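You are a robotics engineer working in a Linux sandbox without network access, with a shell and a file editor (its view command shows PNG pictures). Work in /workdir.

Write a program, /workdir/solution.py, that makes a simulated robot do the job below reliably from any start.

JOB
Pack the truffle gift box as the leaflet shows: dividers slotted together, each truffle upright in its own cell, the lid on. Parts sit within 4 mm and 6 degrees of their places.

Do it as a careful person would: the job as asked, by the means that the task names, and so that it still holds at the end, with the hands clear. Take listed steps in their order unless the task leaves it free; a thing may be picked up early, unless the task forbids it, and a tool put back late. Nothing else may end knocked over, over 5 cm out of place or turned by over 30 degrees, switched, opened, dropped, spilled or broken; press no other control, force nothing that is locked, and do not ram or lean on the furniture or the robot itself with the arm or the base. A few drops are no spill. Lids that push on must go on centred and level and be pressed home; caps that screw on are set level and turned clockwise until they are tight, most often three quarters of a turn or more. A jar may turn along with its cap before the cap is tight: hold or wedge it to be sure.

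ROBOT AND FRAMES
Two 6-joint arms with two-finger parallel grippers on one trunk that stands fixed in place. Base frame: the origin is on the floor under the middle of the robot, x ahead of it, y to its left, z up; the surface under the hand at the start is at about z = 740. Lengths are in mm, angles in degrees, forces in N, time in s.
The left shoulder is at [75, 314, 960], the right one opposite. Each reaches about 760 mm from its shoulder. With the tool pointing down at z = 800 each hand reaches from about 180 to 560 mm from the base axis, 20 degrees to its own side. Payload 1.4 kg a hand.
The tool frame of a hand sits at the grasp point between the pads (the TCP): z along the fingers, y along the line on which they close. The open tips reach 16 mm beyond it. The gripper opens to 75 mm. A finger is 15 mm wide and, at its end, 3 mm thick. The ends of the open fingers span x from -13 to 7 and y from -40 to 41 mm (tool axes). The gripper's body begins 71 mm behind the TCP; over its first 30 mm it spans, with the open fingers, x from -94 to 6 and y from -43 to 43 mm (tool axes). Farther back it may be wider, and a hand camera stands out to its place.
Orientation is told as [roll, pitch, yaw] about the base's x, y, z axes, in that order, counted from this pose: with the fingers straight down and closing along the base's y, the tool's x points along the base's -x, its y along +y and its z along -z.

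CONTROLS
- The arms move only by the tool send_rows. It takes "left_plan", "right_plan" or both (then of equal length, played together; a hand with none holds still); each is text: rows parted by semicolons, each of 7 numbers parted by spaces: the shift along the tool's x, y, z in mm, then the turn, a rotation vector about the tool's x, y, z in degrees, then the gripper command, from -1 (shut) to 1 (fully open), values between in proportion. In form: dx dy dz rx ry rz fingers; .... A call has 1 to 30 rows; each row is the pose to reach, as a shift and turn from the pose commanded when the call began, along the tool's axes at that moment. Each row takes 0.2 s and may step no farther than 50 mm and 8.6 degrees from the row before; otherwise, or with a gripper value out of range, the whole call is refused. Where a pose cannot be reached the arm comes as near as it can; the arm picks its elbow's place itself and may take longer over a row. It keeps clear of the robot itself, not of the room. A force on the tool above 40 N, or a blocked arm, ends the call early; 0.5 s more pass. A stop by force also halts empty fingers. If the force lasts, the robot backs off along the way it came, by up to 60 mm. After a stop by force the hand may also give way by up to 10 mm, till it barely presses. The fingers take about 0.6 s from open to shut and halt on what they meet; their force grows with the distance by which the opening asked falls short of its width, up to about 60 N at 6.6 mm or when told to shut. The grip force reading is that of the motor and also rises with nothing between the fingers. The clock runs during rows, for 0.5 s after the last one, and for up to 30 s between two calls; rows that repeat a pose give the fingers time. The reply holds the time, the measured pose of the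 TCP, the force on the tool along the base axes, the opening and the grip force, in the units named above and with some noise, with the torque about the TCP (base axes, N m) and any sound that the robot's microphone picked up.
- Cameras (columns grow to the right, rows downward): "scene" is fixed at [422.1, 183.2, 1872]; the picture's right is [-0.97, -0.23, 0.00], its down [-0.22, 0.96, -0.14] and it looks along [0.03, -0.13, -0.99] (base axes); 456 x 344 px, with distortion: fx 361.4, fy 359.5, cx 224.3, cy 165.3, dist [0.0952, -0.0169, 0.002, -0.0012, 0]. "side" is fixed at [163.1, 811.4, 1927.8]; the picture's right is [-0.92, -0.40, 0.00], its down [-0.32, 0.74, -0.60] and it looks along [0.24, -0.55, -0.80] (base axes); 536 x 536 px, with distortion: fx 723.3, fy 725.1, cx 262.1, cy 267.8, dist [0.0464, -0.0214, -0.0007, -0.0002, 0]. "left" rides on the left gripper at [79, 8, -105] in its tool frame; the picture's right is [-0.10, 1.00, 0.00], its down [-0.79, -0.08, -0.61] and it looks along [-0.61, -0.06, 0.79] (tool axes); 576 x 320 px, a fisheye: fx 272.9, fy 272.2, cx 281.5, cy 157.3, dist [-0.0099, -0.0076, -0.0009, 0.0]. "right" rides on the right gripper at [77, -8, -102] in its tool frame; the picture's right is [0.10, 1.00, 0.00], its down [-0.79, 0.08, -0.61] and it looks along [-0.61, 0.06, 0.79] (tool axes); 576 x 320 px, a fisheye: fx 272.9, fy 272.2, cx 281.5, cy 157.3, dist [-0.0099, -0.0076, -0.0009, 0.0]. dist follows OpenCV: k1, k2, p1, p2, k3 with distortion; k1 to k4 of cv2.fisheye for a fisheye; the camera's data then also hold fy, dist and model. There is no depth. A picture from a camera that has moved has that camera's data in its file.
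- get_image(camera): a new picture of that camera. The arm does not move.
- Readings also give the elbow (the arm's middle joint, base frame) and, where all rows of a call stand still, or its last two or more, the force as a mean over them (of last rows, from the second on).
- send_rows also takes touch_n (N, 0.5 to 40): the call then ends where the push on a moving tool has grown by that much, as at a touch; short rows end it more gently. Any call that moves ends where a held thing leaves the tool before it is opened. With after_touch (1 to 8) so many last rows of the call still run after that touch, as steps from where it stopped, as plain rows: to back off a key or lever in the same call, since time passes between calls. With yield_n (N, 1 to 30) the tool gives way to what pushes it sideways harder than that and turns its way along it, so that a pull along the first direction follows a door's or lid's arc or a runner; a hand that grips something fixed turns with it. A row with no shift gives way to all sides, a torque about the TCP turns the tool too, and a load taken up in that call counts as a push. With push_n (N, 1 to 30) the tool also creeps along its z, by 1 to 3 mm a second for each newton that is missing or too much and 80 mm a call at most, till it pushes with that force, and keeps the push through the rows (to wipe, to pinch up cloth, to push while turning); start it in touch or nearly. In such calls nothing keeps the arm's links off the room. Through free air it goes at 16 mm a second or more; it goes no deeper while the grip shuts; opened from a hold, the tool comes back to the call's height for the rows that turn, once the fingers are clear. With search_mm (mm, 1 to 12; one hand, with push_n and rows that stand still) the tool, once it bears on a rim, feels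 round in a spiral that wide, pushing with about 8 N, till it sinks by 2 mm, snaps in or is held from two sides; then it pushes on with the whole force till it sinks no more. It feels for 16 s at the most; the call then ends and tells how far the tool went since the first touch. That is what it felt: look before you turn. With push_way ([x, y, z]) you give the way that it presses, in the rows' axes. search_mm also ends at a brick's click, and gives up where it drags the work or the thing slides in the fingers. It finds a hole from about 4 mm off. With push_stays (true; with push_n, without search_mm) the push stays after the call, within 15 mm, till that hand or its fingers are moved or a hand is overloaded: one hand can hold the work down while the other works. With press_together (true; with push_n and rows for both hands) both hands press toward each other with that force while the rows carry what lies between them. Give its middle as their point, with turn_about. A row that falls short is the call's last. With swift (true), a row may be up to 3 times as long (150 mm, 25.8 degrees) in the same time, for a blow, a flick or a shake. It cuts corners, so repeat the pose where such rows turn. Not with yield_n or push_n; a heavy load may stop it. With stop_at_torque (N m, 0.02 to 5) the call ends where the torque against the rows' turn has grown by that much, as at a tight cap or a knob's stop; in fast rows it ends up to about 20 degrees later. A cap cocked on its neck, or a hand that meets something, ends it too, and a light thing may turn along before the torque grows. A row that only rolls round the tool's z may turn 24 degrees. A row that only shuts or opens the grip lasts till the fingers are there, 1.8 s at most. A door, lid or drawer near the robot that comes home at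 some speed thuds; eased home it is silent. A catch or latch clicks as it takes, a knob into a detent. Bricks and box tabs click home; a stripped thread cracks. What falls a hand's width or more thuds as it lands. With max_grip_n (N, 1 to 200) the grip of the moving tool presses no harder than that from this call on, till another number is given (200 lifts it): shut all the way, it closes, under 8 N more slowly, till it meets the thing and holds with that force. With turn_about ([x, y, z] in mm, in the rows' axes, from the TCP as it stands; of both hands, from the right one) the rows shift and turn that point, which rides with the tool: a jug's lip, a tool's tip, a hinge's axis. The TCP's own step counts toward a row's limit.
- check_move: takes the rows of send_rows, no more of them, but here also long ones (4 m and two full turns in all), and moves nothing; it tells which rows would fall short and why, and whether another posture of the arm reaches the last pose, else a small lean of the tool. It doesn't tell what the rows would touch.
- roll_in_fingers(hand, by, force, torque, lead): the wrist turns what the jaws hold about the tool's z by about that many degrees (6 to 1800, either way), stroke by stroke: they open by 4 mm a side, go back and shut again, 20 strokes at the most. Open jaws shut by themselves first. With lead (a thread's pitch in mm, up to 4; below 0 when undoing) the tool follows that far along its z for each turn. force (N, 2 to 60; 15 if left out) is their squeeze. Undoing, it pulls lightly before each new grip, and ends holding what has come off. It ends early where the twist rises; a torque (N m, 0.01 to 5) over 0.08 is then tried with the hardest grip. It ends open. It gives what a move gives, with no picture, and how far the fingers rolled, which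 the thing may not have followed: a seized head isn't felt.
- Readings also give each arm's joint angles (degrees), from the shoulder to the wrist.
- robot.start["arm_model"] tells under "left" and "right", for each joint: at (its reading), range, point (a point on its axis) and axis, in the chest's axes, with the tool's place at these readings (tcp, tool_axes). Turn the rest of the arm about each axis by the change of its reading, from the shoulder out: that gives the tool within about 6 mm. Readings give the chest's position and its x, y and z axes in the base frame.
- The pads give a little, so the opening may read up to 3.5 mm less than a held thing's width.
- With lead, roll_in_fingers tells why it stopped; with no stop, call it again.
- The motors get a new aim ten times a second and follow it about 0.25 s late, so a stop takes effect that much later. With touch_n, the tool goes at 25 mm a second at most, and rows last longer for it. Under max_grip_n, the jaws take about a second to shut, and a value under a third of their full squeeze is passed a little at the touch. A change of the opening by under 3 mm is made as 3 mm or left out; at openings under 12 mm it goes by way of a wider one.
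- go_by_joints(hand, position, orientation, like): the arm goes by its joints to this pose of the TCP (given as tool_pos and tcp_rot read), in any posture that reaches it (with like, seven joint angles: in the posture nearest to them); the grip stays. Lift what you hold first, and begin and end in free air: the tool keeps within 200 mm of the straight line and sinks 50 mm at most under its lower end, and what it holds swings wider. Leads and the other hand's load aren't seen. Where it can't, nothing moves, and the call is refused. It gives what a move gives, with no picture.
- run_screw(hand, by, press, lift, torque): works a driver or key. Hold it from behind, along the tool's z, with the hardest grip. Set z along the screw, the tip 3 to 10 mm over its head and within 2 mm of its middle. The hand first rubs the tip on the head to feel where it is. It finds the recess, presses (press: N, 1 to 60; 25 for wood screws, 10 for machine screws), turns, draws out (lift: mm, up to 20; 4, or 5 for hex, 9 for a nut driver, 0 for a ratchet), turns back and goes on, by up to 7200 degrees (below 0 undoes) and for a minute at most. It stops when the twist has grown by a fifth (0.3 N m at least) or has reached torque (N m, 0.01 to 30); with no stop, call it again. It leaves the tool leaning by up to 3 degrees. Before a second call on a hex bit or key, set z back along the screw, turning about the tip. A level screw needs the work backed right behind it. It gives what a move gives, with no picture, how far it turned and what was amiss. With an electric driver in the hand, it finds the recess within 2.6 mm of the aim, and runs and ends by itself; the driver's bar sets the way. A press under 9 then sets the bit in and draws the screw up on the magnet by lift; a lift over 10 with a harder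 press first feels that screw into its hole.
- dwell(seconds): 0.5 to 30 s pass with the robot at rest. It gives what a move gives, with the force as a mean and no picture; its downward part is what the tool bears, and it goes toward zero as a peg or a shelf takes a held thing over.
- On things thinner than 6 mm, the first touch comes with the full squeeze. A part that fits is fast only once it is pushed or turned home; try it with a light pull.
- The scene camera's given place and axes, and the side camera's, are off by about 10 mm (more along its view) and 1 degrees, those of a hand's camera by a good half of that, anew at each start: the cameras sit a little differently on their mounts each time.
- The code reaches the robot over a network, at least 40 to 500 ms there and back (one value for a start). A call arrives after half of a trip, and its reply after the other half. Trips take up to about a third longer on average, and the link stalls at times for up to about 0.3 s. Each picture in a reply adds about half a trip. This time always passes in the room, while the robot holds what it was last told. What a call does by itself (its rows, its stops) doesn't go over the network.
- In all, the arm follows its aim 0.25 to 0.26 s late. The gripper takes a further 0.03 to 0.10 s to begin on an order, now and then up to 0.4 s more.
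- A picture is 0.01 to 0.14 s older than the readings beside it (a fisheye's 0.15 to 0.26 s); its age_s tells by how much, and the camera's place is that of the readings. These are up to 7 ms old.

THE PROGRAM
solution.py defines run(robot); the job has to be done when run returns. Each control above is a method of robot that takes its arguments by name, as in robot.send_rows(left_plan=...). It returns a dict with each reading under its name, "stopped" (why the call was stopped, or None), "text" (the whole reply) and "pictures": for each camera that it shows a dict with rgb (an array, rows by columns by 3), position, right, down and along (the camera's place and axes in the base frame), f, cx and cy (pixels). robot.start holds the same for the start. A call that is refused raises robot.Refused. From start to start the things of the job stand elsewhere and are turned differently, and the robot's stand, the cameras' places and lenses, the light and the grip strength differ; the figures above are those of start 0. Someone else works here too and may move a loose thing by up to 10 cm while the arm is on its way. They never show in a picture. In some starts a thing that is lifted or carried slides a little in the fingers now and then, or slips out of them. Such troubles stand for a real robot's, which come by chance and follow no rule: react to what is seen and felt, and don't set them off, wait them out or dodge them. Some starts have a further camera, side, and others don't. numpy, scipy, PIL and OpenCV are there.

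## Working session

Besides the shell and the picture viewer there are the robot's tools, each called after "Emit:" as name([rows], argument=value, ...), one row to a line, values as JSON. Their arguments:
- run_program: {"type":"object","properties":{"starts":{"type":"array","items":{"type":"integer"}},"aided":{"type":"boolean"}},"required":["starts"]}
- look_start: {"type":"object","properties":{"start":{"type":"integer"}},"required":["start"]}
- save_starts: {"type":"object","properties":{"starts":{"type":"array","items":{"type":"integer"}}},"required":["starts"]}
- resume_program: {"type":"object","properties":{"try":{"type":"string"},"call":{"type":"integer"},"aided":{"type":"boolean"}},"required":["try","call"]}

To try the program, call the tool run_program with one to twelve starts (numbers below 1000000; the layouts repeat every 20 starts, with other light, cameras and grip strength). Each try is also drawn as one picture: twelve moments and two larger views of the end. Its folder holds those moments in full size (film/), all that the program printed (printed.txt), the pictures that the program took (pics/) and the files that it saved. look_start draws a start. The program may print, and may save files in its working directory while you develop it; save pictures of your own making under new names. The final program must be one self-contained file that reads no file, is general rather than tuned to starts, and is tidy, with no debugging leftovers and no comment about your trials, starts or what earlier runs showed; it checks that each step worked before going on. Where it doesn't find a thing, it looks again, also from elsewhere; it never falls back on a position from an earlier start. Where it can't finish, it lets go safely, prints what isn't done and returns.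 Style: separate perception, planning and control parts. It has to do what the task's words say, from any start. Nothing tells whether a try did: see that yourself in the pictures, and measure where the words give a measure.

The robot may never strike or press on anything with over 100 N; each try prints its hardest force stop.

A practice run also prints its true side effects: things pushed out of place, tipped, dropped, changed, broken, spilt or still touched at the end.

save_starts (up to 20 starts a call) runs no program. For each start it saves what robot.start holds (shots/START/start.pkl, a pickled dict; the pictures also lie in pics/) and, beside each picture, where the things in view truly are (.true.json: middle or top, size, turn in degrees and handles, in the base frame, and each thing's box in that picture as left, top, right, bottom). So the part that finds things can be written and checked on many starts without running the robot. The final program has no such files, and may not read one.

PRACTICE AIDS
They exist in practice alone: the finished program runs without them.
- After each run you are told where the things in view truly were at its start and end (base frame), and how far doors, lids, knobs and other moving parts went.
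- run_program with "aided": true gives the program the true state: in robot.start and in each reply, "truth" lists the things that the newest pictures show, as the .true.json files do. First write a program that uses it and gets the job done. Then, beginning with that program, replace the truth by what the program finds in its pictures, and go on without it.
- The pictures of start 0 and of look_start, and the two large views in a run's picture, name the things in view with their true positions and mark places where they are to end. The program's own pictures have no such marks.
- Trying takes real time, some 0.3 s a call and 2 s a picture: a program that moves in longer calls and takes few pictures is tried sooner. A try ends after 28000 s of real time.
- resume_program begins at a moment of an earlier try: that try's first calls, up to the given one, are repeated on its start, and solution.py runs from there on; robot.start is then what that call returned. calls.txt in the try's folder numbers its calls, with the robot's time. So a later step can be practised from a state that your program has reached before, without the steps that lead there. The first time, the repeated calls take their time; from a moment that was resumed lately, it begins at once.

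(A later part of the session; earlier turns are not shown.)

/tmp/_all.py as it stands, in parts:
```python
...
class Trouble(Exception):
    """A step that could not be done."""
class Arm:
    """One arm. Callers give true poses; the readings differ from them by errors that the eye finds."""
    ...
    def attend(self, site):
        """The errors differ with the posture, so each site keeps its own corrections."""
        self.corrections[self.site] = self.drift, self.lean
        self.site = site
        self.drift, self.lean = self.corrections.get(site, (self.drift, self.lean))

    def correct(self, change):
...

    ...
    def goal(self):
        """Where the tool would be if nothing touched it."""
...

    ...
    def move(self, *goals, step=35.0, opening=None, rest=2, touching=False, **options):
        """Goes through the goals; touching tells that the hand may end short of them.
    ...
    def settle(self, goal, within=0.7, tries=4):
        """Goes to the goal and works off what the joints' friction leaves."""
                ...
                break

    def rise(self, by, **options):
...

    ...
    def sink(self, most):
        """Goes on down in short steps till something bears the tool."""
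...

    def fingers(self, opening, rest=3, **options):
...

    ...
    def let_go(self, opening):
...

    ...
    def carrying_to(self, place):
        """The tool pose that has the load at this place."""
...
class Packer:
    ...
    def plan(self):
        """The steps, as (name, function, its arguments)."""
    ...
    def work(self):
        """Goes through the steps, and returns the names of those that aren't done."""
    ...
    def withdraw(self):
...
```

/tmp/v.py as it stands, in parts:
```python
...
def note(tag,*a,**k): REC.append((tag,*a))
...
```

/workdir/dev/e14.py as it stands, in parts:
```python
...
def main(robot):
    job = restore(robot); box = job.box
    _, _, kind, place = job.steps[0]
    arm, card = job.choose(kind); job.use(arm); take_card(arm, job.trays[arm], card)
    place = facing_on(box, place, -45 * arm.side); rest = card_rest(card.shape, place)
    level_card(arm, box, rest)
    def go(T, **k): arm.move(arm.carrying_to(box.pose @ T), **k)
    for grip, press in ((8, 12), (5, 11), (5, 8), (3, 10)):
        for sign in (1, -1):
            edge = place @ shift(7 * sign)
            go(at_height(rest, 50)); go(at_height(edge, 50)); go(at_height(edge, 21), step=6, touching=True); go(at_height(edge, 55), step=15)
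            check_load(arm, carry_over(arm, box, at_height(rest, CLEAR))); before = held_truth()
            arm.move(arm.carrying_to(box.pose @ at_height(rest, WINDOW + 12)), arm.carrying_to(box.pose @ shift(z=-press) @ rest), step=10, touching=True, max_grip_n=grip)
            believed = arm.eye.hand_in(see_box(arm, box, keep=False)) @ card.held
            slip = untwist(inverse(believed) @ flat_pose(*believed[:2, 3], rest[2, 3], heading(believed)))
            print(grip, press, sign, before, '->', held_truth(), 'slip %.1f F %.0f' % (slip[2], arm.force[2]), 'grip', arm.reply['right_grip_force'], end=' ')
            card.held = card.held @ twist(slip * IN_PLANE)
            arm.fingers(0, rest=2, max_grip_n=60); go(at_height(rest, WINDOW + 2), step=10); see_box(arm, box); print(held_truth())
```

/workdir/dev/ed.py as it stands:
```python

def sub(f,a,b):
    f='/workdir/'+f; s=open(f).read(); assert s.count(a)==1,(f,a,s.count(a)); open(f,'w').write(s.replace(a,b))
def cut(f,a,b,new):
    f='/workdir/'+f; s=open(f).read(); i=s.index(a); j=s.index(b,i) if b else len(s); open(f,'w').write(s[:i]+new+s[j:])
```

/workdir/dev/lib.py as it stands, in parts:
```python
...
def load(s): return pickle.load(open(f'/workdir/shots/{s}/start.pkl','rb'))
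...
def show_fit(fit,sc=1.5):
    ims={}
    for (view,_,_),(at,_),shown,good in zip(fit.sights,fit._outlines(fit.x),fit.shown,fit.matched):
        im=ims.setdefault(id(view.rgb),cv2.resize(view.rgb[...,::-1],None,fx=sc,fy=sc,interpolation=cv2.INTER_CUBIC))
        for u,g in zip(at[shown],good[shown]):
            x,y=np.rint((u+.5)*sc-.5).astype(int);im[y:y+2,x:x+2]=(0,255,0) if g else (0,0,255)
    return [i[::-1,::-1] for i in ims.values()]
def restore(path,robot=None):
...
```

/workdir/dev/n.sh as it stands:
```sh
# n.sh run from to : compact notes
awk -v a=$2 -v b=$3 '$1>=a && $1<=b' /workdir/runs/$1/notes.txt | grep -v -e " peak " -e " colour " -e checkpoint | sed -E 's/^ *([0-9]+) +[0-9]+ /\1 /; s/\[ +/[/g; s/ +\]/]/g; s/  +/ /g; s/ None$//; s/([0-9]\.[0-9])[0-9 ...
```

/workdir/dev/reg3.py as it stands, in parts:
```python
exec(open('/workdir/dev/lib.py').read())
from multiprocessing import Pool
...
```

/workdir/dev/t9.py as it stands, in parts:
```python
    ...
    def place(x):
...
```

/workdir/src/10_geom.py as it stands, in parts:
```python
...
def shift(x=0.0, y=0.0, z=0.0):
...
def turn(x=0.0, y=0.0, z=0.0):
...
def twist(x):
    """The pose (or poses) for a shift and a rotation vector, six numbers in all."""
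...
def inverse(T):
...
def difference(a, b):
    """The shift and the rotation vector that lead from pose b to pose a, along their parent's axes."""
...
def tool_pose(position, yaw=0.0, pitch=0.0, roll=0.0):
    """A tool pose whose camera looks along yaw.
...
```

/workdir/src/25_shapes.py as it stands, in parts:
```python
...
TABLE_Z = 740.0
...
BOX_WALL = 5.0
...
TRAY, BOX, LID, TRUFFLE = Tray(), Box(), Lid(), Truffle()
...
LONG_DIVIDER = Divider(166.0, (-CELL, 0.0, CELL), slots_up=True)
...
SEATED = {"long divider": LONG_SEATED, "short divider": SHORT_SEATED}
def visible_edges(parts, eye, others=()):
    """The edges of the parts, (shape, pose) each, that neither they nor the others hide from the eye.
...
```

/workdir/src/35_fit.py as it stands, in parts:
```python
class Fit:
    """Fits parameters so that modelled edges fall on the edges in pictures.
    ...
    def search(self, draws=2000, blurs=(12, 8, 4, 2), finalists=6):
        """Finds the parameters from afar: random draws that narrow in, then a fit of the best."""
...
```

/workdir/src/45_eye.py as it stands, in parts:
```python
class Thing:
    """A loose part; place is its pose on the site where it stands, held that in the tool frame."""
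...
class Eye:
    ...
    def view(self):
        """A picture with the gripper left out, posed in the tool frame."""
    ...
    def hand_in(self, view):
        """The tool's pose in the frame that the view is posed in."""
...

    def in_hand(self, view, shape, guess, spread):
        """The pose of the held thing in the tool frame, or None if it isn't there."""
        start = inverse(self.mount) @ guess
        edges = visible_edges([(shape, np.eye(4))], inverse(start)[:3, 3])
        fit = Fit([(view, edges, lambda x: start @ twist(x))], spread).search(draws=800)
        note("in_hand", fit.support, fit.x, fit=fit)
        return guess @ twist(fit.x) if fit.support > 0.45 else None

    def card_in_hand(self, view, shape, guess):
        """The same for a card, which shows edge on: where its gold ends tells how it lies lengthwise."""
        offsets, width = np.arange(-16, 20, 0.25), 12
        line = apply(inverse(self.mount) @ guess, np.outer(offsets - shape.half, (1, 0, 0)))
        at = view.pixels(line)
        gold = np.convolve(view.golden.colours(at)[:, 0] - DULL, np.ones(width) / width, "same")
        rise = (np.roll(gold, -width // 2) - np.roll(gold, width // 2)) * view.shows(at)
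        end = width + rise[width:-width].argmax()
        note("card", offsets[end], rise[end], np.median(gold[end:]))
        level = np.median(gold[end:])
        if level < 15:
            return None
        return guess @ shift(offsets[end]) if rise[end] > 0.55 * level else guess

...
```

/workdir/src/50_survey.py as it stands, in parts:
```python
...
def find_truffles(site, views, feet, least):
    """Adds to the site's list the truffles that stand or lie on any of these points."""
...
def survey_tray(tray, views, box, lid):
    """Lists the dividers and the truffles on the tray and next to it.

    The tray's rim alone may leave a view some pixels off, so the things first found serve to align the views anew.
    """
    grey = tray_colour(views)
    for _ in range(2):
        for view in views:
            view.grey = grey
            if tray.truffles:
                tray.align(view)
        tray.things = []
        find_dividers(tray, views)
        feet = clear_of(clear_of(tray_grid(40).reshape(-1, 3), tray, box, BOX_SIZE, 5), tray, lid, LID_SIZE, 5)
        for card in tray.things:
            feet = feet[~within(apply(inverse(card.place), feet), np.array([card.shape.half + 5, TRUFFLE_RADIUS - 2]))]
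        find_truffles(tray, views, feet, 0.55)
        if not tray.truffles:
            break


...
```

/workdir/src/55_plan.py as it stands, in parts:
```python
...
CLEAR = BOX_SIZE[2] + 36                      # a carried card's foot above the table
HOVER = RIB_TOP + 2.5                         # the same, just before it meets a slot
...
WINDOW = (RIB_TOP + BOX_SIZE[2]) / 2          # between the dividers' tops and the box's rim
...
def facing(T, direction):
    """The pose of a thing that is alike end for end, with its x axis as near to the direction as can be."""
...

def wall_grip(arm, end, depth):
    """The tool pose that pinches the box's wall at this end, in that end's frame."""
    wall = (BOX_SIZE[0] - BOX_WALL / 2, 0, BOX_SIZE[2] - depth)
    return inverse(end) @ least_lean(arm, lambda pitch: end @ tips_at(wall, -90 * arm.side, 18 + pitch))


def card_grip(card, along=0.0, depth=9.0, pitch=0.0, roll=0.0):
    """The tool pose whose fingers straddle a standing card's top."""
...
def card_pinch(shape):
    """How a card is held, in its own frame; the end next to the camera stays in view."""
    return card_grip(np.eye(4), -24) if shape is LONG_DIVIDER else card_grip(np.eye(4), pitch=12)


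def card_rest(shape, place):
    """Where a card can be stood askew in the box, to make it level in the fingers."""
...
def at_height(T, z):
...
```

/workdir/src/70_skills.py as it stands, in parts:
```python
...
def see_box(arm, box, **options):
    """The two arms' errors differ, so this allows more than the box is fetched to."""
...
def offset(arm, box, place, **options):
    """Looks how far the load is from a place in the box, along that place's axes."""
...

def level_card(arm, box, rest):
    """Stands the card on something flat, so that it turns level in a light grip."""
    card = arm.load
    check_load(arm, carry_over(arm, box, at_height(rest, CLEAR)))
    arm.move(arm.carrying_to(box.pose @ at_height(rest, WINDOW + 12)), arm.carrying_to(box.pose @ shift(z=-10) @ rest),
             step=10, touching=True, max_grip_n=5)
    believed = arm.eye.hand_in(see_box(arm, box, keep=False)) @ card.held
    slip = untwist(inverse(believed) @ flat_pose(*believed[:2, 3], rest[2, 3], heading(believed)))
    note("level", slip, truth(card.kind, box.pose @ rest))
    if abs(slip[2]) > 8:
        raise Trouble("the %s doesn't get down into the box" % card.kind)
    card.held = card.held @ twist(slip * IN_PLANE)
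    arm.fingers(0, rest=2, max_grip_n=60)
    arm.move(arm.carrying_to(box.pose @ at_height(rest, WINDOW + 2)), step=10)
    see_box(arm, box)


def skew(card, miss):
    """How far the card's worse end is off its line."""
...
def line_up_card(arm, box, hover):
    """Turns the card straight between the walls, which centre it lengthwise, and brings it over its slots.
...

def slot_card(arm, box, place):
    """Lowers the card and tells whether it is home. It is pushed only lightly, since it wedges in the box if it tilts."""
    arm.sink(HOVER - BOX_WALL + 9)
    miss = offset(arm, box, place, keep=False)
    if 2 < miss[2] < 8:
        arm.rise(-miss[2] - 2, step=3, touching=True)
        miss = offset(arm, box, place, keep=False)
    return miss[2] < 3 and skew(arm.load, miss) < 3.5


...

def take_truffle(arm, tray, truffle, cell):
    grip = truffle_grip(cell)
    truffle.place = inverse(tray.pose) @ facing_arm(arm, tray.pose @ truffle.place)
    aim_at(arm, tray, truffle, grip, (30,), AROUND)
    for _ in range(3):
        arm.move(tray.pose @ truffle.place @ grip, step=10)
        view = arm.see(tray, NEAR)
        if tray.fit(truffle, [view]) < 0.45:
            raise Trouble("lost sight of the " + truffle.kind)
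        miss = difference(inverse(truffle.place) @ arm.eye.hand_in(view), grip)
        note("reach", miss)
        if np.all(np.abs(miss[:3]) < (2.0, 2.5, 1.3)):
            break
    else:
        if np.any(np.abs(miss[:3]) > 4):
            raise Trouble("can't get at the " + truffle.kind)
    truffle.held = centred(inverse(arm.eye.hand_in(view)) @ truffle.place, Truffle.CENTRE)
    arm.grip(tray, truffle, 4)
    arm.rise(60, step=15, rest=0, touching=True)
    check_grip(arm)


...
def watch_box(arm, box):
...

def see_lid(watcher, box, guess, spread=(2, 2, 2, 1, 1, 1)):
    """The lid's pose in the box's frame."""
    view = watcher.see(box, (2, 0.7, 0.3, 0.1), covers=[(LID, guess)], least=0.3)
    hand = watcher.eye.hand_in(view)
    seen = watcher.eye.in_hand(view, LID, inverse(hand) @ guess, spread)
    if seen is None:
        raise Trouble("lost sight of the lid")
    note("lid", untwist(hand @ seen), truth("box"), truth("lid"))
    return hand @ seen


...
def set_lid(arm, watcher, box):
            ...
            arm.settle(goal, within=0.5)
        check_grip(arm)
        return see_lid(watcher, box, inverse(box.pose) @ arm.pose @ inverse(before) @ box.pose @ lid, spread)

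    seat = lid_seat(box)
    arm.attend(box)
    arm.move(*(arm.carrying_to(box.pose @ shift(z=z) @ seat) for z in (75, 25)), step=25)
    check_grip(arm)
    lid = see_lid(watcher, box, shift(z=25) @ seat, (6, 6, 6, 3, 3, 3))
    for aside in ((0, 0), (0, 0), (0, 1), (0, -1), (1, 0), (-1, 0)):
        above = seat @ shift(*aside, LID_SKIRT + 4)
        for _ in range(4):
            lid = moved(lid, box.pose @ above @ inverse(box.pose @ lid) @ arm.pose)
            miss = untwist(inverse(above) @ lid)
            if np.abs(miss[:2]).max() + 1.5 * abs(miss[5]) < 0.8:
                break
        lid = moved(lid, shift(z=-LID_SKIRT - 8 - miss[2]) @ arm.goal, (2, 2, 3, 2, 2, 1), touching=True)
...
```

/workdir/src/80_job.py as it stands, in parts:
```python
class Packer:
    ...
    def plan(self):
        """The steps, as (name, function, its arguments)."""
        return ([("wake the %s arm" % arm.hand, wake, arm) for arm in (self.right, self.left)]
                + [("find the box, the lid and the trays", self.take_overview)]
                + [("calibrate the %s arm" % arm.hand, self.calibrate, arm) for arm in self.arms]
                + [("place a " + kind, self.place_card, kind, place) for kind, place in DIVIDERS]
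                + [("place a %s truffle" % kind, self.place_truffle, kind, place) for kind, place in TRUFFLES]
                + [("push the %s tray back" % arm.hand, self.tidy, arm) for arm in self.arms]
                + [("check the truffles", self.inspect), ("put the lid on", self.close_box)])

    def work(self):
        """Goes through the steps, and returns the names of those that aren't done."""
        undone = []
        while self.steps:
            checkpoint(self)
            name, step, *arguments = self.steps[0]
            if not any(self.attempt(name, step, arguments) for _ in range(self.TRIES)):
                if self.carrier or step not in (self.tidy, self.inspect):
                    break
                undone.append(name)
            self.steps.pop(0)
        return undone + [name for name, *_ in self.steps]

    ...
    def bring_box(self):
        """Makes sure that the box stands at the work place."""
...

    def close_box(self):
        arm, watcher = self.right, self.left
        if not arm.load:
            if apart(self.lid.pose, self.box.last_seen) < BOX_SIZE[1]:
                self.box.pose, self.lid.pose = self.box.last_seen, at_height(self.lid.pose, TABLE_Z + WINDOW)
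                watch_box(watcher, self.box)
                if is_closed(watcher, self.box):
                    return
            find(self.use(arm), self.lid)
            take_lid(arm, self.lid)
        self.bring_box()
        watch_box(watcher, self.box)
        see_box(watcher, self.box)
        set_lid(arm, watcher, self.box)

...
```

```bash
cd /workdir; python - <<'E'
import sys; sys.path.insert(0,'dev')
from ed import *
sub('src/50_survey.py','find_truffles(tray, views, feet, 0.55)','find_truffles(tray, views, feet, 0.6)')
sub('src/55_plan.py','''    """How a card is held, in its own frame; the end next to the camera stays in view."""
    return card_grip(np.eye(4), -24) if shape is LONG_DIVIDER else card_grip(np.eye(4), pitch=12)''',
'''    """How a card is held, in its own frame: a long one with an end in view, a short one so that the fingers fit a cell."""
    return card_grip(np.eye(4), -24) if shape is LONG_DIVIDER else card_grip(np.eye(4), -4, pitch=12)''')
sub('src/55_plan.py','''def wall_grip(''','''def lidding_pose(box):
    """Over the box, turned as the hand that brings the lid."""
    return facing(box.pose, 90) @ turn(z=-90) @ tool_pose((-30, 0, 105), pitch=15)


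def wall_grip(''')
sub('src/70_skills.py','def level_card(arm, box, rest):','def level_card(arm, box, rest, press):')
sub('src/70_skills.py','''arm.carrying_to(box.pose @ shift(z=-10) @ rest),
             step=10''','''arm.carrying_to(box.pose @ shift(z=-press) @ rest),
             step=10''')
sub('src/70_skills.py','if abs(slip[2]) > 8:','if slip[2] < -8:')
cut('src/70_skills.py','def slot_card(','def take_truffle(','''def regrip_card(arm, box, place, height):
    """Takes a new hold of a card that stands in its slots, this far above its place. It may drop meanwhile."""
    grip = card_pinch(arm.load.shape)
    arm.move(shift(z=1) @ arm.pose, touching=True)
    arm.fingers(12)
    arm.settle(box.pose @ shift(z=height / 3) @ place @ grip, within=1.5, tries=2)
    arm.fingers(0, rest=7, max_grip_n=30)
    arm.load.held = inverse(grip)


def slot_card(arm, box, place):
    """Lowers the card and tells whether it is home. It is pushed only lightly, since it wedges in the box if it tilts.

    If it has slid in the fingers, these may be what keeps it from going home.
    """
    card = arm.load
    arm.sink(HOVER - BOX_WALL + 9)
    miss = offset(arm, box, place, keep=False)
    if 2 < miss[2] < 8:
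        arm.rise(-miss[2] - 2, step=3, touching=True)
        miss = offset(arm, box, place, keep=False)
    if skew(card, miss) > 3.5:
        return False
    if 3 <= miss[2] < 14 and np.linalg.norm((card_pinch(card.shape) @ card.held)[:3, 3]) > 5:
        regrip_card(arm, box, place, miss[2])
    return miss[2] < 3


def set_card(arm, box, place):
    card = arm.load
    for press, aside in ((10, 0), (6, 0), (6, -1), (6, 1), (6, -2), (6, 2)):
        level_card(arm, box, card_rest(card.shape, place), press)
        hover = at_height(place, HOVER) @ shift(y=aside)
        if line_up_card(arm, box, hover) and slot_card(arm, box, place):
            break
        arm.move(*(arm.carrying_to(box.pose @ at_height(hover, z)) for z in (WINDOW, CLEAR)), step=8, touching=True)
    else:
        raise Trouble("the %s doesn't go home" % card.kind)
    arm.let_go(16)
    box.things.append(Thing(card.kind, SEATED[card.kind], place))
    arm.rise(50)


''')
sub('src/70_skills.py','''def see_lid(''','''def match_arms(arm, watcher, box):
    """Corrects the arm so that it reckons the box to be where the watching arm does."""
    arm.attend(box)
    arm.move(at_height(arm.goal, max(arm.goal[2, 3], TABLE_Z + 105)), lidding_pose(box), opening=Arm.OPEN)
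    hand = arm.eye.hand_in(see_box(arm, box))
    see_box(watcher, box)
    note("match", difference(box.pose @ hand, arm.pose))
    arm.correct(difference(box.pose @ hand, arm.pose))


def see_lid(''')
sub('src/70_skills.py','''seen = watcher.eye.in_hand(view, LID, inverse(hand) @ guess, spread)''','''seen = watcher.eye.in_hand(view, LID, inverse(hand) @ guess, spread, (14, 14, 5, 2, 2, 2))''')
sub('src/70_skills.py','''shift(z=25) @ seat, (6, 6, 6, 3, 3, 3))''','''shift(z=25) @ seat, (5, 5, 5, 3, 3, 3))''')
cut('src/45_eye.py','    def in_hand(','    def card_in_hand(','''    def in_hand(self, view, shape, guess, *spreads):
        """The pose of the held thing in the tool frame, or None if it isn't there."""
        start = inverse(self.mount) @ guess
        edges = visible_edges([(shape, np.eye(4))], inverse(start)[:3, 3])
        best = None
        for spread in spreads:
            fit = Fit([(view, edges, lambda x: start @ twist(x))], spread).search(draws=500 * spread[0], finalists=12)
            if best is None or fit.support > best.support + 0.05:
                best = fit
            if best.support > 0.75:
                break
        note("in_hand", best.support, best.x, fit=best)
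        return guess @ twist(best.x) if best.support > 0.45 else None

''')
sub('src/80_job.py','''                + [("check the truffles", self.inspect), ("put the lid on", self.close_box)])''',
'''                + [("check the truffles", self.inspect), ("match the arms", self.match), ("put the lid on", self.close_box)])''')
sub('src/80_job.py','step not in (self.tidy, self.inspect)','step not in (self.tidy, self.inspect, self.match)')
sub('src/80_job.py','''    def close_box(self):''','''    def match(self):
        self.bring_box()
        self.right.attend(self.lid)   # so that the lid's site keeps the corrections as they are now
        watch_box(self.left, self.box)
        match_arms(self.right, self.left, self.box)

    def close_box(self):''')
E
grep -n -A8 -e "^def knob_grip" -e "^def lid_seat" src/55_plan.py; grep -n -A6 -e "^def difference" -e "^def displaced" -e "^def tool_pose" src/10_geom.py; cat dev/mk.sh; cat dev/e8.py 2>/dev/null | head -120
```

```text
206:def lid_seat(box):
207-    return facing_on(box, shift(z=BOX_SIZE[2] - LID_SKIRT), 90)
208-
209-
210:def knob_grip(lid, pitch):
211-    return lid @ tips_at((0, 0, (KNOB_FOOT + KNOB_TOP) / 2), -90, pitch) @ shift(z=9)
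70:def difference(a, b):
71-    """The shift and the rotation vector that lead from pose b to pose a, along their parent's axes."""
72-    return np.concatenate([a[:3, 3] - b[:3, 3], rot_vector(a[:3, :3] @ b[:3, :3].T)])
73-
74-
75:def displaced(T, change):
76-    return pose(T[:3, 3] + change[..., :3], rot(change[..., 3:]) @ T[:3, :3])
77-
78-
79-def rotate(T, vectors):
80-    return vectors @ np.swapaxes(T[..., :3, :3], -1, -2)
81-
--
100:def tool_pose(position, yaw=0.0, pitch=0.0, roll=0.0):
101-    """A tool pose whose camera looks along yaw.
102-
103-    Pitch leans the fingertips away from the camera, roll to its left.
104-    """
105-    R = rot([0, 0, yaw]) @ rot([0, -pitch, 0]) @ rot([roll, 0, 0])
106-    return pose(position, R @ FINGERS_DOWN)
cd /workdir; cat src/*.py dev/dbg.py dev/$1.py > solution.py; python -c "import ast;ast.parse(open('solution.py').read())"


def main(robot):
    if robot.start['t'] > 1:
        job = restore(robot)
    else:
        job = Packer(robot); watch({a.hand: a.eye for a in job.arms})
    undone = job.work()
    job.withdraw()
    if undone: print('Not done from', undone[0], len(undone))
```

```bash
cd /workdir; cat dev/dbg.py; grep checkpoint runs/039_start3109/notes.txt | tail -3; grep checkpoint runs/039_start1004/notes.txt | tail -2
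```

```text
import pickle, time
np.set_printoptions(precision=2, suppress=True, linewidth=200)
NOTES = open('notes.txt', 'w'); LOG = []; T0 = time.time(); STATE = {'n': 0, 'truth': None, 'pic': None}


def note(tag, *args, fit=None):
    print('%4d %4.0f %s' % (STATE['n'], time.time() - T0, tag), *['%.2f' % a if isinstance(a, float) else a for a in args], flush=True, file=NOTES)
    if fit is not None and fit.sights:
        im = cv2.resize(fit.sights[0][0].rgb[..., ::-1], None, fx=2, fy=2, interpolation=cv2.INTER_CUBIC)
        for (view, _, _), (at, _), shown, good in zip(fit.sights, fit._outlines(fit.x), fit.shown, fit.matched):
            if view.rgb is not fit.sights[0][0].rgb: continue
            for u, g in zip(at[shown], good[shown]):
                x, y = np.rint(u * 2 + .5).astype(int); im[y:y + 2, x:x + 2] = (0, 255, 0) if g else (0, 0, 255)
        STATE['k'] = STATE.get('k', 0) + 1
        cv2.imwrite('fit_%03d_%03d_%s.jpg' % (STATE['n'], STATE['k'], tag), im[::-1, ::-1], [1, 93, cv2.IMWRITE_JPEG_SAMPLING_FACTOR, cv2.IMWRITE_JPEG_SAMPLING_FACTOR_444])


class Spy:
    def __init__(s, robot): s.robot = robot; s.start = robot.start; s.Refused = robot.Refused; s.last = robot.start

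    def __getattr__(s, name):
        def call(**kw):
            STATE['n'] += 1
            r = getattr(s.robot, name)(**kw)
            if r.get('truth'): STATE['truth'] = r['truth']
            if name == 'get_image':
                LOG.append(dict(n=STATE['n'], cam=kw['camera'], pic={k: v for k, v in r['pictures'][kw['camera']].items() if k != 'rgb'}, truth=r.get('truth'),
                                read={k: v for k, v in s.last.items() if k not in ('pictures', 'truth', 'text')},
                                state={k: copy.deepcopy(f()) for k, f in WATCH.items()}))
            else: s.last = r
            return r
        return call


WATCH = {}; MOVES = []
for _k, _s in enumerate(TOPPLED): globals()['TOPPLED_%d' % _k] = _s
del _s


def tell(site): return [(t.kind[:3],*(site.pose@t.place)[:3,3].round().astype(int).tolist())+(('az%d'%np.degrees(np.arctan2(*(site.pose[:3,:3]@t.shape.axis)[1::-1])),) if t.shape in TOPPLED else ()) for t in site.things if t.shape not in SEATED.values()]


_look = Eye.look
def look(self, site, spreads=(NEAR, FAR), covers=(), **kw):
    names = {id(v): k for k, v in globals().items() if isinstance(v, Shape)}; load = self.arm.load
    info = dict(shape=names[id(site.shape)], pose=site.pose, things=[(t.kind, names[id(t.shape)], t.place) for t in site.things],
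                held=[(names[id(load.shape)], load.held)] if load else [], covers=[(names[id(s)], T) for s, T in covers], spreads=spreads)
    view = _look(self, site, spreads, covers, **kw)
    info['result'] = view.pose if view else None; LOG[-1]['look'] = info
    return view
Eye.look = look


def watch(eyes):
    for h, e in eyes.items():
        WATCH[h] = lambda e=e: dict(mount=e.mount, pose=e.arm.pose, offsets=e.arm.offsets, drift=e.arm.drift, lean=e.arm.lean)


def checkpoint(job):
    save(job, '%02d' % len(job.steps)); note('step', job.steps[0][0])


def run(robot):
    try: main(Spy(robot))
    except Trouble as e: print('TROUBLE', e)
    finally: pickle.dump(LOG, open('log.pkl', 'wb'))


def save(job, name):
    """checkpoint for resume_program"""
    robot = job.robot
    class P(pickle.Pickler):
        def persistent_id(s, o):
            if o is robot: return 'robot'
            if isinstance(o, Shape): return next(k for k, v in globals().items() if v is o)
            if isinstance(o, (type, type(save))) and globals().get(o.__name__) is o: return o.__name__
            if isinstance(o, dict) and 'pictures' in o: return 'reply'
    steps, job.steps = job.steps, len(job.steps)
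    P(open('cp_%s.pkl' % name, 'wb')).dump((STATE['n'], job)); job.steps = steps; note('checkpoint', name, 'call', STATE['n'])
    open('cp_%s.key' % name, 'w').write(repr(robot.last['left_tool_pos'] + robot.last['right_tool_pos']))


def restore(robot, path=None):
    import glob
    if path is None:
        here = np.array(list(robot.start['left_tool_pos']) + list(robot.start['right_tool_pos']))
        keys = sorted(glob.glob('/workdir/runs/*/cp_*.key'), reverse=True)
        path = min(keys, key=lambda k: round(np.abs(np.array(eval(open(k).read())) - here).max(), 2))[:-3] + 'pkl'
    print('resumed', path)
    class U(pickle.Unpickler):
        def persistent_load(s, k): return robot if k == 'robot' else robot.start if k == 'reply' else globals()[k]
    STATE['n'], job = U(open(path, 'rb')).load(); watch({a.hand: a.eye for a in job.arms})
    job.steps = job.plan()[-job.steps:]; job.troubled = False
    return job


def truth(name, near=None):
    ts = [t for t in STATE['truth'] or [] if name in t['name']]
    if near is not None: ts = sorted(ts, key=lambda t: np.hypot(*(near[:2, 3] - t['centre'][:2])))[:1]
    return [(*[int(v) for v in t['centre']], int(t['yaw']), t['tilt']) for t in ts]


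def report(site):
    print('site', site.pose[:3, 3], round(heading(site.pose), 1), [(t.kind[:5], *np.round((site.pose @ t.place)[:2, 3]).astype(int).tolist()) for t in site.things])
 505 1148 checkpoint 03 call 505
 505 1148 checkpoint 02 call 505
 509 1158 checkpoint 01 call 509
 165  413 checkpoint 19 call 165
 207  517 checkpoint 18 call 207
```

```bash
cd /workdir; python - <<'E'
import sys; sys.path.insert(0,'dev')
from ed import *
sub('dev/dbg.py',"zip(at[shown], good[shown])","zip(at[shown > 0], good[shown > 0])")
sub('dev/lib.py',"zip(at[shown],good[shown])","zip(at[shown>0],good[shown>0])")
sub('dev/dbg.py',"job.steps = job.plan()[-job.steps:]","job.steps = job.plan()[-job.steps - (int(path.split('/')[-2][:3]) < 40):]")
E
cat > dev/e9.py <<'E'


_take = take_card
def take_card(arm, site, card):
    global card_pinch
    good = card_pinch
    card_pinch = lambda shape: card_grip(np.eye(4), 3, depth=11, pitch=12)
    _take(arm, site, card)
    card_pinch = good


def main(robot):
    job = restore(robot)
    job.steps = job.steps[:2]
    print(job.work())
    job.withdraw()
E
sh dev/mk.sh e9
```

```text
(no output)
```

Emit:
resume_program(try="039_start1004", call=207)

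```text
start 1004: the program ran to its end; ended at 1148 s after 557 calls; force stops 0; side effects: none; picture: runs/040_start1004/film.png
truly, at the start (base frame, mm): gift box middle [569.0, 76.0, 759.0], turned -87.0 degrees; long divider middle [658.0, 350.0, 759.0], turned -90.0 degrees; long divider middle [698.0, 350.0, 759.0], turned -90.0 degrees; short divider middle [448.0, -275.0, 759.0], turned -90.0 degrees; short divider middle [483.0, -275.0, 759.0], turned -90.0 degrees; short divider middle [518.0, -275.0, 759.0], turned -90.0 degrees; carob truffle middle [468.0, 437.0, 763.0], turned -90.0 degrees; carob truffle middle [468.0, 379.0, 763.0], turned -90.0 degrees; carob truffle middle [468.0, 321.0, 763.0], turned -90.0 degrees; carob truffle middle [468.0, 263.0, 763.0], turned -90.0 degrees; coconut truffle middle [528.0, 437.0, 763.0], turned -90.0 degrees; coconut truffle middle [528.0, 379.0, 763.0], turned -90.0 degrees; coconut truffle middle [528.0, 321.0, 763.0], turned -90.0 degrees; coconut truffle middle [528.0, 263.0, 763.0], turned -90.0 degrees; raspberry truffle middle [588.0, 437.0, 763.0], turned -90.0 degrees; raspberry truffle middle [588.0, 379.0, 763.0], turned -90.0 degrees
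truly, at the end (base frame, mm): gift box middle [371.0, 19.0, 759.0], turned -103.0 degrees; long divider middle [392.0, 14.0, 756.0], turned -103.0 degrees; long divider middle [351.0, 24.0, 756.0], turned -103.0 degrees; short divider middle [372.0, 19.0, 756.0], turned 167.0 degrees; short divider middle [483.0, -266.0, 759.0], turned -90.0 degrees; short divider middle [518.0, -275.0, 759.0], turned -90.0 degrees; carob truffle middle [330.0, 434.0, 763.0], turned -93.0 degrees; carob truffle middle [327.0, 376.0, 763.0], turned -93.0 degrees; carob truffle middle [324.0, 318.0, 763.0], turned -92.0 degrees; carob truffle middle [322.0, 260.0, 763.0], turned -92.0 degrees; coconut truffle middle [390.0, 432.0, 763.0], turned -93.0 degrees; coconut truffle middle [387.0, 374.0, 763.0], turned -93.0 degrees; coconut truffle middle [384.0, 316.0, 763.0], turned -92.0 degrees; coconut truffle middle [382.0, 258.0, 763.0], turned -92.0 degrees; raspberry truffle middle [449.0, 429.0, 763.0], turned -93.0 degrees; raspberry truffle middle [447.0, 371.0, 763.0], turned -93.0 degrees
resumed /workdir/runs/039_start1004/cp_18.pkl
Trouble (place a short divider): the short divider doesn't go home
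Trouble (place a short divider): the short divider doesn't go home
Trouble (place a short divider): the short divider doesn't go home
Trouble (place a short divider): the short divider doesn't go home
Trouble (place a short divider): the short divider doesn't go home
['place a short divider', 'place a short divider']
```

```bash
cd /workdir; sh dev/n.sh 040_start1004 207 300 150 | grep -v -e " fit " -e locate | head -80;  sh dev/n.sh 040_start1004 300 800 100 | grep -e level -e TROU -e offset | awk '/level/{print p; printf "%s  ",$0} /TROU/{print p; p=""; print} /offset/{p=$0}' | cut -c1-130 | head -40
```

```text
207 step place a short divider
208 move right [479.7 -259.0 820.2] [-0.8 -0.5 0.4 -0.5 0.0 -0.4] [3.6 0. -0.5] 13.40
210 move right [481.1 -252.2 792.3] [0.3 -0.4 3.5 -0.2 -0.1 0.4] [-0.5 -0.1 1.4] 13.40
212 move right [479.5 -254.2 775.9] [-0.5 0.7 1.1 0.1 0.1 0.1] [1. 0.2 1.4] 13.40
213 move right [479.1 -255.0 774.9] [-0.9 -0.0 0.1 0.1 0.2 0.0] [-2.5 -0.3 2.] 13.40
214 move right [480.4 -254.1 773.8] [0.8 0.8 -0.9 0.1 -0.3 0.1] [2.4 0.5 0.4] 2.00
215 move right [479.5 -254.6 782.9] [-0.0 0.3 -3.8 0.1 -0.2 0.0] [-0.4 -0.4 -2.5] 2.00
216 move right [479.5 -255.1 842.7] [-0.0 -0.1 -4.0 0.1 -0.1 0.0] [0.6 0.6 -1.6] 2.00
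217 move right [412.0 32.7 844.5] [2.3 1.2 2.6 0.5 -0.0 -0.0] [-4.2 -4.4 0.2] 2.00
218 card 4.2 3.6 72.33
219 move right [410.0 29.7 786.6] [-0.5 0.2 2.6 0.0 0.1 -0.1] [1. 0.1 4.4] 2.30
220 level [0.0 0.1 5.9 -1.2 0.5 -0.0] []
221 move right [410.2 29.6 786.6] [-0.3 0.1 2.6 0.0 0.1 -0.1] [1.2 2. 5.] 1.60
222 move right [410.2 29.1 793.9] [-0.1 -0.1 -2.1 0.0 0.2 -0.2] [1.6 2. -1.1] 1.60
224 move right [413.6 -11.6 792.5] [1.8 0.5 0.0 -0.0 -0.5 0.5] [5.2 4.3 -0.8] 1.60
225 move right [413.1 -12.1 792.7] [1.3 0.0 2.3 0.0 -0.6 0.5] [-2.5 -2.5 0.5] 1.60
226 offset [10.6 1.4 3.9 -0.0 -1.0 3.2] [] []
227 move right [413.3 -13.6 790.8] [2.2 -0.1 2.7 -0.0 -0.7 0.1] [-2.5 -1.7 0.4] 1.60
228 offset [1. 0.9 0.5 -0.0 -0.0 -0.0] [] []
229 move right [413.3 -13.8 788.9] [2.2 -0.3 3.7 -0.0 -0.6 0.1] [-0.3 0.8 0.9] 1.60
230 move right [413.1 -14.0 785.5] [2.0 -0.5 3.2 -0.1 -0.5 0.0] [-0.8 0.4 2.] 1.60
231 move right [413.0 -14.4 782.2] [1.9 -0.9 2.9 -0.2 -0.4 0.0] [0.2 -0.2 1.7] 1.60
232 move right [412.8 -14.2 781.3] [1.7 -0.7 5.0 -0.2 -0.4 0.0] [1.1 0.9 6.4] 1.60
233 offset [1.0 -0.1 16.1 -0.2 0.1 -0.1] [] []
234 move right [413.3 -13.8 834.9] [0.6 0.3 -1.0 -0.1 -0.1 -0.1] [1.1 0.1 -2.5] 1.60
235 move right [412.9 35.1 837.9] [2.2 0.1 1.9 0.1 -0.4 -0.6] [-4.5 -3.4 0.2] 1.60
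236 card 15.2 6.8 78.83
237 move right [408.3 35.5 786.2] [-0.4 -1. 4.1 -0.2 -0.2 -0.0] [0.7 -0.2 6.] 2.30
238 level [-0. 0. 1.0 -0.0 -0.0 0.] []
239 move right [408.8 35.2 786.1] [0.0 -1.3 4.0 -0.2 -0.1 -0.1] [2.2 2.8 6.8] 1.60
240 move right [408.4 36.0 793.0] [-0.3 -0.5 -1.9 -0.2 -0.0 0.0] [-0.4 -0.6 -1.7] 1.60
242 move right [412.4 -10.9 791.1] [1.7 0.6 -0.2 0.0 -0.2 0.7] [4.4 3.9 -1.2] 1.60
243 move right [411.7 -11.0 791.1] [1.0 0.5 1.7 -0. -0.1 0.5] [-2.9 -2.4 -0.5] 1.60
244 offset [1.2 2.6 3.4 0.1 -0.4 1.0] [] []
245 move right [411.5 -14.2 790.2] [1.8 0.0 3.0 0.1 -0.4 0.4] [1.2 2.1 0.4] 1.60
246 offset [0.9 0.5 0.9 0.1 -0.3 0.2] [] []
247 move right [411.1 -14.2 787.6] [1.4 0.0 3.0 0.1 -0.4 0.4] [0.9 1. 1.9] 1.60
248 move right [411.0 -14.4 784.9] [1.3 -0.1 3.3 0.1 -0.4 0.4] [0.4 0.7 1.9] 1.60
249 move right [410.9 -14.6 781.9] [1.2 -0.3 3.3 0.0 -0.2 0.4] [-0.7 0.4 1.7] 1.60
250 move right [410.5 -14.4 781.1] [0.8 -0.1 5.5 0.0 -0.2 0.4] [0. 0.3 6.4] 1.60
251 offset [0.9 -0.1 17.0 0.0 -0.2 0.2] [] []
252 move right [410.9 -15.9 833.9] [0.1 -1.3 -1.0 -0.1 0.0 0.1] [0.9 0.9 -2.] 1.60
253 move right [409.9 34.8 837.8] [0.7 0.0 2.8 -0.0 0.0 -0.1] [-2.6 -2.9 -0.1] 1.60
254 card 12.2 3.6 77.80
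255 move right [406.9 35.5 785.5] [-0.0 -0.9 4.6 -0.0 -0.0 -0.0] [0.8 2.2 6.8] 2.30
256 level [0. 0. 0.8 -0.1 0.2 -0.] []
257 move right [406.4 36.0 785.3] [-0.5 -0.4 4.4 0.0 -0.1 0.0] [0.2 1.4 8.4] 1.70
258 move right [405.4 35.7 791.1] [-1.5 -0.7 -3.0 -0.3 0.2 0.1] [0.8 -0.3 -2.1] 1.70
260 move right [410.4 -11.8 790.8] [1.6 0.8 0.2 -0.0 -0.4 0.4] [3.7 3.6 -1.5] 1.70
261 move right [409.9 -12.6 791.2] [1.1 0.0 2.6 0.0 -0.4 0.4] [-0.3 -0.5 1.4] 1.70
262 offset [1.1 2.9 4.1 0.1 -0.6 1.] [] []
263 move right [409.6 -15.7 789.5] [1.8 -0.0 3.3 -0.1 -0.3 0.4] [0.4 0.4 1.9] 1.70
264 offset [0.9 0.1 0.9 -0.1 0.0 0.1] [] []
265 move right [409.6 -15.6 786.0] [1.7 0.1 2.9 -0.2 -0.3 0.3] [-0.4 -0.2 1.5] 1.70
266 move right [409.4 -15.7 783.0] [1.5 0.0 2.9 -0.2 -0.3 0.3] [-0.5 0.3 2.3] 1.70
267 move right [409.4 -15.7 781.3] [1.5 0.0 4.2 -0.2 -0.3 0.3] [0.1 0.8 4.2] 1.70
268 move right [409.4 -15.9 780.5] [1.6 -0.1 6.4 -0.2 -0.3 0.3] [-1.2 -1.1 8.3] 1.70
269 offset [1.2 -1.0 17.5 -0.2 -0.0 0.1] [] []
270 move right [409.7 -15.9 833.4] [0.9 -0.4 -0.7 -0.2 0.0 0.1] [0.6 0.2 -2.2] 1.70
271 move right [409.0 34.6 836.5] [1.2 -0.2 2.4 0.0 -0.3 -0.3] [-6. -5.4 -0.1] 1.70
272 card 15.7 5.3 77.96
273 move right [406.4 36.2 784.8] [-0.0 -0.3 4.6 0.0 0.3 0.0] [0. 0.9 6.5] 2.30
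274 level [-0. 0. 0. -0.5 -0.1 0.] []
275 move right [406.3 36.5 784.8] [-0.1 -0.0 4.6 0.0 0.1 0.1] [0.7 0.5 6.9] 1.70
276 move right [406.0 36.5 793.5] [-0.4 -0.0 -0.6 0.0 0.2 0.2] [-3. -4.1 0.5] 1.70
278 move right [409.4 -8.8 790.7] [0.8 0.9 0.0 -0.0 -0.0 0.5] [4.9 4.2 -1.1] 1.70
279 move right [408.9 -9.3 790.3] [0.3 0.4 1.6 -0.0 -0.1 0.5] [0.8 0.4 1.4] 1.70
280 offset [0.8 4.2 4.3 0.3 -0.4 0.9] [] []
281 move right [409.0 -13.3 789.2] [1.3 0.6 2.3 0.3 -0.3 0.6] [-0.4 0.2 0.7] 1.70
282 offset [1.2 0.6 0.7 0.3 -0.1 0.2] [] []
283 move right [408.1 -13.5 786.9] [0.4 0.4 2.9 0.2 -0.2 0.5] [0.1 0.4 1.8] 1.70
284 move right [408.4 -14.2 783.7] [0.7 -0.2 2.6 0.1 -0.1 0.4] [-0.7 0.3 1.8] 1.70
285 move right [407.8 -14.1 781.2] [0.1 -0.1 3.1 0.1 -0.1 0.5] [0. 0.2 3.2] 1.70
286 move right [407.7 -14.3 780.2] [0. -0.3 5.1 0.0 -0.0 0.5] [-3.5 -3.3 7.4] 1.70
287 offset [0.8 0.4 17.3 0.0 -0.1 0.2] [] []
288 move right [408.3 -13.9 832.6] [0.1 -0.2 -1.5 -0.0 0.0 0.2] [-0.5 1.3 -1.8] 1.70
289 move right [407.9 34.7 835.5] [0.8 -0.1 1.4 0.0 -0.3 -0.1] [-3.6 -4.2 -0.3] 1.70
290 card 12.5 3.2 77.03
291 move right [405.8 36.6 784.9] [0.1 -0.4 4.8 -0.0 0.0 -0.1] [3. 2.7 8.5] 2.30
292 level [0. 0. 0.1 -0.0 0.0 -0.] []
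305 offset [1.2 -1.7 17.3 -0.0 -0.2 -0.2] [] []
310 level [0. -0. -0.1 -0.2 -0.3 0.] []  325 offset [1.2 1.6 17.1 -0.1 -0.1 -0.1] [] []
326 TROUBLE place a short divider the short divider doesn't go home

337 level [-0.0 0.0 2.5 -0.4 -0.1 0.] []  349 offset [0.8 0.2 19.5 -0.0 0.0 -0.0] [] []
354 level [0. -0. 0.4 0.2 0.0 0.] []  366 offset [0.8 0.7 19.8 0.1 -0.2 0.0] [] []
371 level [0. -0. 0.1 0.0 0.0 0.] []  385 offset [1.2 -1.0 20.0 0.0 -0.0 -0.0] [] []
390 level [0. 0. -0.0 0.1 -0.2 -0.] []  402 offset [0.8 0.8 20.0 0.1 -0.0 0.1] [] []
407 level [-0. 0. 0.0 -0.0 -0.2 0.] []  419 offset [1.5 -1.5 20.2 -0.0 -0.2 -0.1] [] []
424 level [0. -0. 0.0 0.1 0.0 0.] []  438 offset [1.1 1.6 20.1 -0.0 -0.2 -0.0] [] []
439 TROUBLE place a short divider the short divider doesn't go home

450 level [0. 0. 0.5 -0.2 0.4 -0.] []  461 offset [0.9 -0.4 20.6 -0.0 -0.2 0.1] [] []
466 level [0. -0. 0.0 0.1 0.0 0.] []  479 offset [0.8 -0.0 20.6 0.0 -0.1 -0.2] [] []
484 level [0. 0. 0.2 -0.1 0.0 -0.] []  497 offset [0.8 -1.2 20.8 -0.1 -0.1 0.0] [] []
502 level [-0. -0. 0.0 0.1 -0.2 -0.] []  515 offset [0.7 1.2 20.9 -0.0 -0.1 -0.1] [] []
520 level [0. 0. 0.3 -0.1 0.2 -0.] []  533 offset [0.8 -2.2 21.1 -0.1 0.1 0.0] [] []
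538 level [0. 0. 0.1 -0.1 0.0 -0.] []  549 offset [0.8 2.4 21.2 0.2 -0.1 -0.2] [] []
550 TROUBLE place a short divider the short divider doesn't go home

561 level [-0. 0. 0.2 -0.1 -0.1 0.] []  572 offset [0.7 -0.0 21.7 0.0 0.0 0.0] [] []
577 level [0. 0. -0. 0.2 -0.0 -0.] []  590 offset [0.7 -0.4 21.6 -0.1 -0.0 -0.5] [] []
595 level [-0. 0. 0.0 -0. -0.2 0.] []  606 offset [0.6 -0.5 21.7 -0.1 -0.0 0.0] [] []
611 level [0. 0. -0.0 0.0 -0.3 -0.] []  622 offset [0.6 1.2 21.5 -0.0 -0.0 0.0] [] []
627 level [0. -0. 0.0 0.0 0.1 0.] []  638 offset [0.7 -1.5 21.6 0.2 -0.2 0.0] [] []
643 level [0. 0. 0.1 -0.0 0.0 -0.] []  654 offset [0.6 2.5 21.9 -0.0 -0.0 0.0] [] []
655 TROUBLE place a short divider the short divider doesn't go home

666 level [0. 0.0 1.6 -0.2 0.0 -0.] []  677 offset [1.0 0.4 23.0 0.1 -0.4 0.0] [] []
682 level [0. 0. -0.2 0.4 -0.6 -0.] []  693 offset [0.9 0.4 23.2 0.1 -0.0 -0.0] [] []
698 level [-0. -0. 0.0 0.0 -0.2 -0.] []  708 offset [0.8 -0.7 23.5 -0.0 -0.2 -0.3] [] []
713 level [0. 0. -0.0 0.0 -0.1 -0.] []  724 offset [0.7 1.4 23.3 0.0 -0.2 0.2] [] []
729 level [-0. -0. 0. 0.0 -0.1 -0.] []  740 offset [0.7 -1.3 23.3 0.0 -0.3 0.0] [] []
745 level [-0. -0. 0.0 0.1 -0.2 -0.] []  756 offset [0.6 2. 23.5 0.1 -0.1 -0.0] [] []
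757 TROUBLE place a short divider the short divider doesn't go home
```

```bash
cd /workdir; sed -i 's/if 3 <= miss\[2\] < 14 and/if 3 <= miss[2] < CARD_HEIGHT - 3.5 and/' src/70_skills.py; sed -i 's/job.steps = job.steps\[:2\]/job.steps = job.steps[:2]; job.TRIES = 1/' dev/e9.py; sh dev/mk.sh e9
```

```text
(no output)
```

Emit:
resume_program(try="039_start1004", call=207)

```text
start 1004: the program ran to its end; ended at 421 s after 82 calls; force stops 0; side effects: none; picture: runs/041_start1004/film.png
truly, at the start (base frame, mm): gift box middle [569.0, 76.0, 759.0], turned -87.0 degrees; long divider middle [658.0, 350.0, 759.0], turned -90.0 degrees; long divider middle [698.0, 350.0, 759.0], turned -90.0 degrees; short divider middle [448.0, -275.0, 759.0], turned -90.0 degrees; short divider middle [483.0, -275.0, 759.0], turned -90.0 degrees; short divider middle [518.0, -275.0, 759.0], turned -90.0 degrees; carob truffle middle [468.0, 437.0, 763.0], turned -90.0 degrees; carob truffle middle [468.0, 379.0, 763.0], turned -90.0 degrees; carob truffle middle [468.0, 321.0, 763.0], turned -90.0 degrees; carob truffle middle [468.0, 263.0, 763.0], turned -90.0 degrees; coconut truffle middle [528.0, 437.0, 763.0], turned -90.0 degrees; coconut truffle middle [528.0, 379.0, 763.0], turned -90.0 degrees; coconut truffle middle [528.0, 321.0, 763.0], turned -90.0 degrees; coconut truffle middle [528.0, 263.0, 763.0], turned -90.0 degrees; raspberry truffle middle [588.0, 437.0, 763.0], turned -90.0 degrees; raspberry truffle middle [588.0, 379.0, 763.0], turned -90.0 degrees
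truly, at the end (base frame, mm): gift box middle [412.0, 20.0, 759.0], turned -88.0 degrees; long divider middle [433.0, 21.0, 756.0], turned -88.0 degrees; long divider middle [391.0, 19.0, 756.0], turned -88.0 degrees; short divider middle [411.0, 20.0, 756.0], turned -178.0 degrees; short divider middle [483.0, -275.0, 759.0], turned -90.0 degrees; short divider middle [518.0, -275.0, 759.0], turned -90.0 degrees; carob truffle middle [330.0, 434.0, 763.0], turned -93.0 degrees; carob truffle middle [327.0, 376.0, 763.0], turned -93.0 degrees; carob truffle middle [324.0, 318.0, 763.0], turned -92.0 degrees; carob truffle middle [322.0, 260.0, 763.0], turned -92.0 degrees; coconut truffle middle [390.0, 432.0, 763.0], turned -93.0 degrees; coconut truffle middle [387.0, 374.0, 763.0], turned -93.0 degrees; coconut truffle middle [384.0, 316.0, 763.0], turned -92.0 degrees; coconut truffle middle [382.0, 258.0, 763.0], turned -92.0 degrees; raspberry truffle middle [449.0, 429.0, 763.0], turned -93.0 degrees; raspberry truffle middle [447.0, 371.0, 763.0], turned -93.0 degrees
resumed /workdir/runs/040_start1004/cp_02.pkl
[]
```

```bash
cd /workdir; sh dev/n.sh 041_start1004 207 300 150 | grep -e match -e in_hand -e " lid \[" -e step -e "locate right" | head -30; rm runs/04[01]_start1004/cp_*
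```

```text
207 step match the arms
210 locate right box 0.9 [1.7 0.6 0.1 -0.4 -0.2 0.1]
212 match [1.3 -13.8 -0. 0. -0. -0.9]
212 step put the lid on
215 locate right lid 0.9 [-23.6 2.7 0. 1.9 0.4 -0.2]
217 locate right lid 0.9 [0.7 -0.1 -0.2 -0.6 0.1 0.2]
221 locate right lid 0.8 [0.3 -0.4 -0.0 -0.3 -0.0 0.0]
227 in_hand 0.8 [0.4 0.7 2.6 0.0 -0.0 0.6]
227 lid [-0.4 -0.7 57.6 -0.0 -0.1 -179.3] [] []
232 in_hand 0.8 [1.1 -0.1 -0.5 0.2 -0. 0.0]
232 lid [-1.0 0.4 41.6 0.3 -0.2 -179.9] [] []
235 in_hand 0.8 [0.4 0.1 -0.7 -0.0 0.0 0.1]
235 lid [-0.7 0.1 41.8 -0.0 0.3 -179.9] [] []
240 in_hand 0.8 [-0.3 -0.0 1.1 -0.1 -0.0 -0.0]
240 lid [0.3 0.3 44.6 0.1 -0.2 179.7] [] []
242 in_hand 0.8 [1.1 -0.4 1.9 0.3 -2.7 0.5]
242 lid [-1.0 0.8 34.7 -4.9 -0.1 -179.7] [] []
244 in_hand 0.8 [-2.3 0.6 -1.7 0.1 0.0 -0.2]
244 lid [0.8 -0.2 42.4 -4.5 -0.6 -179.8] [] []
249 in_hand 0.8 [0.8 -1.2 0.3 -0.1 0.0 -0.1]
249 lid [-1.0 0.8 43.5 -0.0 0.3 179.8] [] []
254 in_hand 0.8 [0. 0.4 -1.1 0.1 0.0 0.0]
254 lid [0.4 -0.1 40.7 -0.2 0.0 179.9] [] []
256 in_hand 0.8 [0.8 -0.5 2.0 0.2 -2.2 0.5]
256 lid [-1.2 0.7 35.9 -3.7 -0.0 -179.6] [] []
258 in_hand 0.9 [-1.7 0.7 -1.4 0.1 0.0 -0.0]
258 lid [1.1 -1.3 45.8 -3.0 -0.6 -179.6] [] []
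263 in_hand 0.9 [1.3 -0.1 -0.0 -0.1 0.2 0.2]
263 lid [-1.3 -0.9 43.5 0.7 -0. -179.8] [] []
268 in_hand 0.8 [-1.3 0.7 -0.6 -0.0 0.3 0.4]
```

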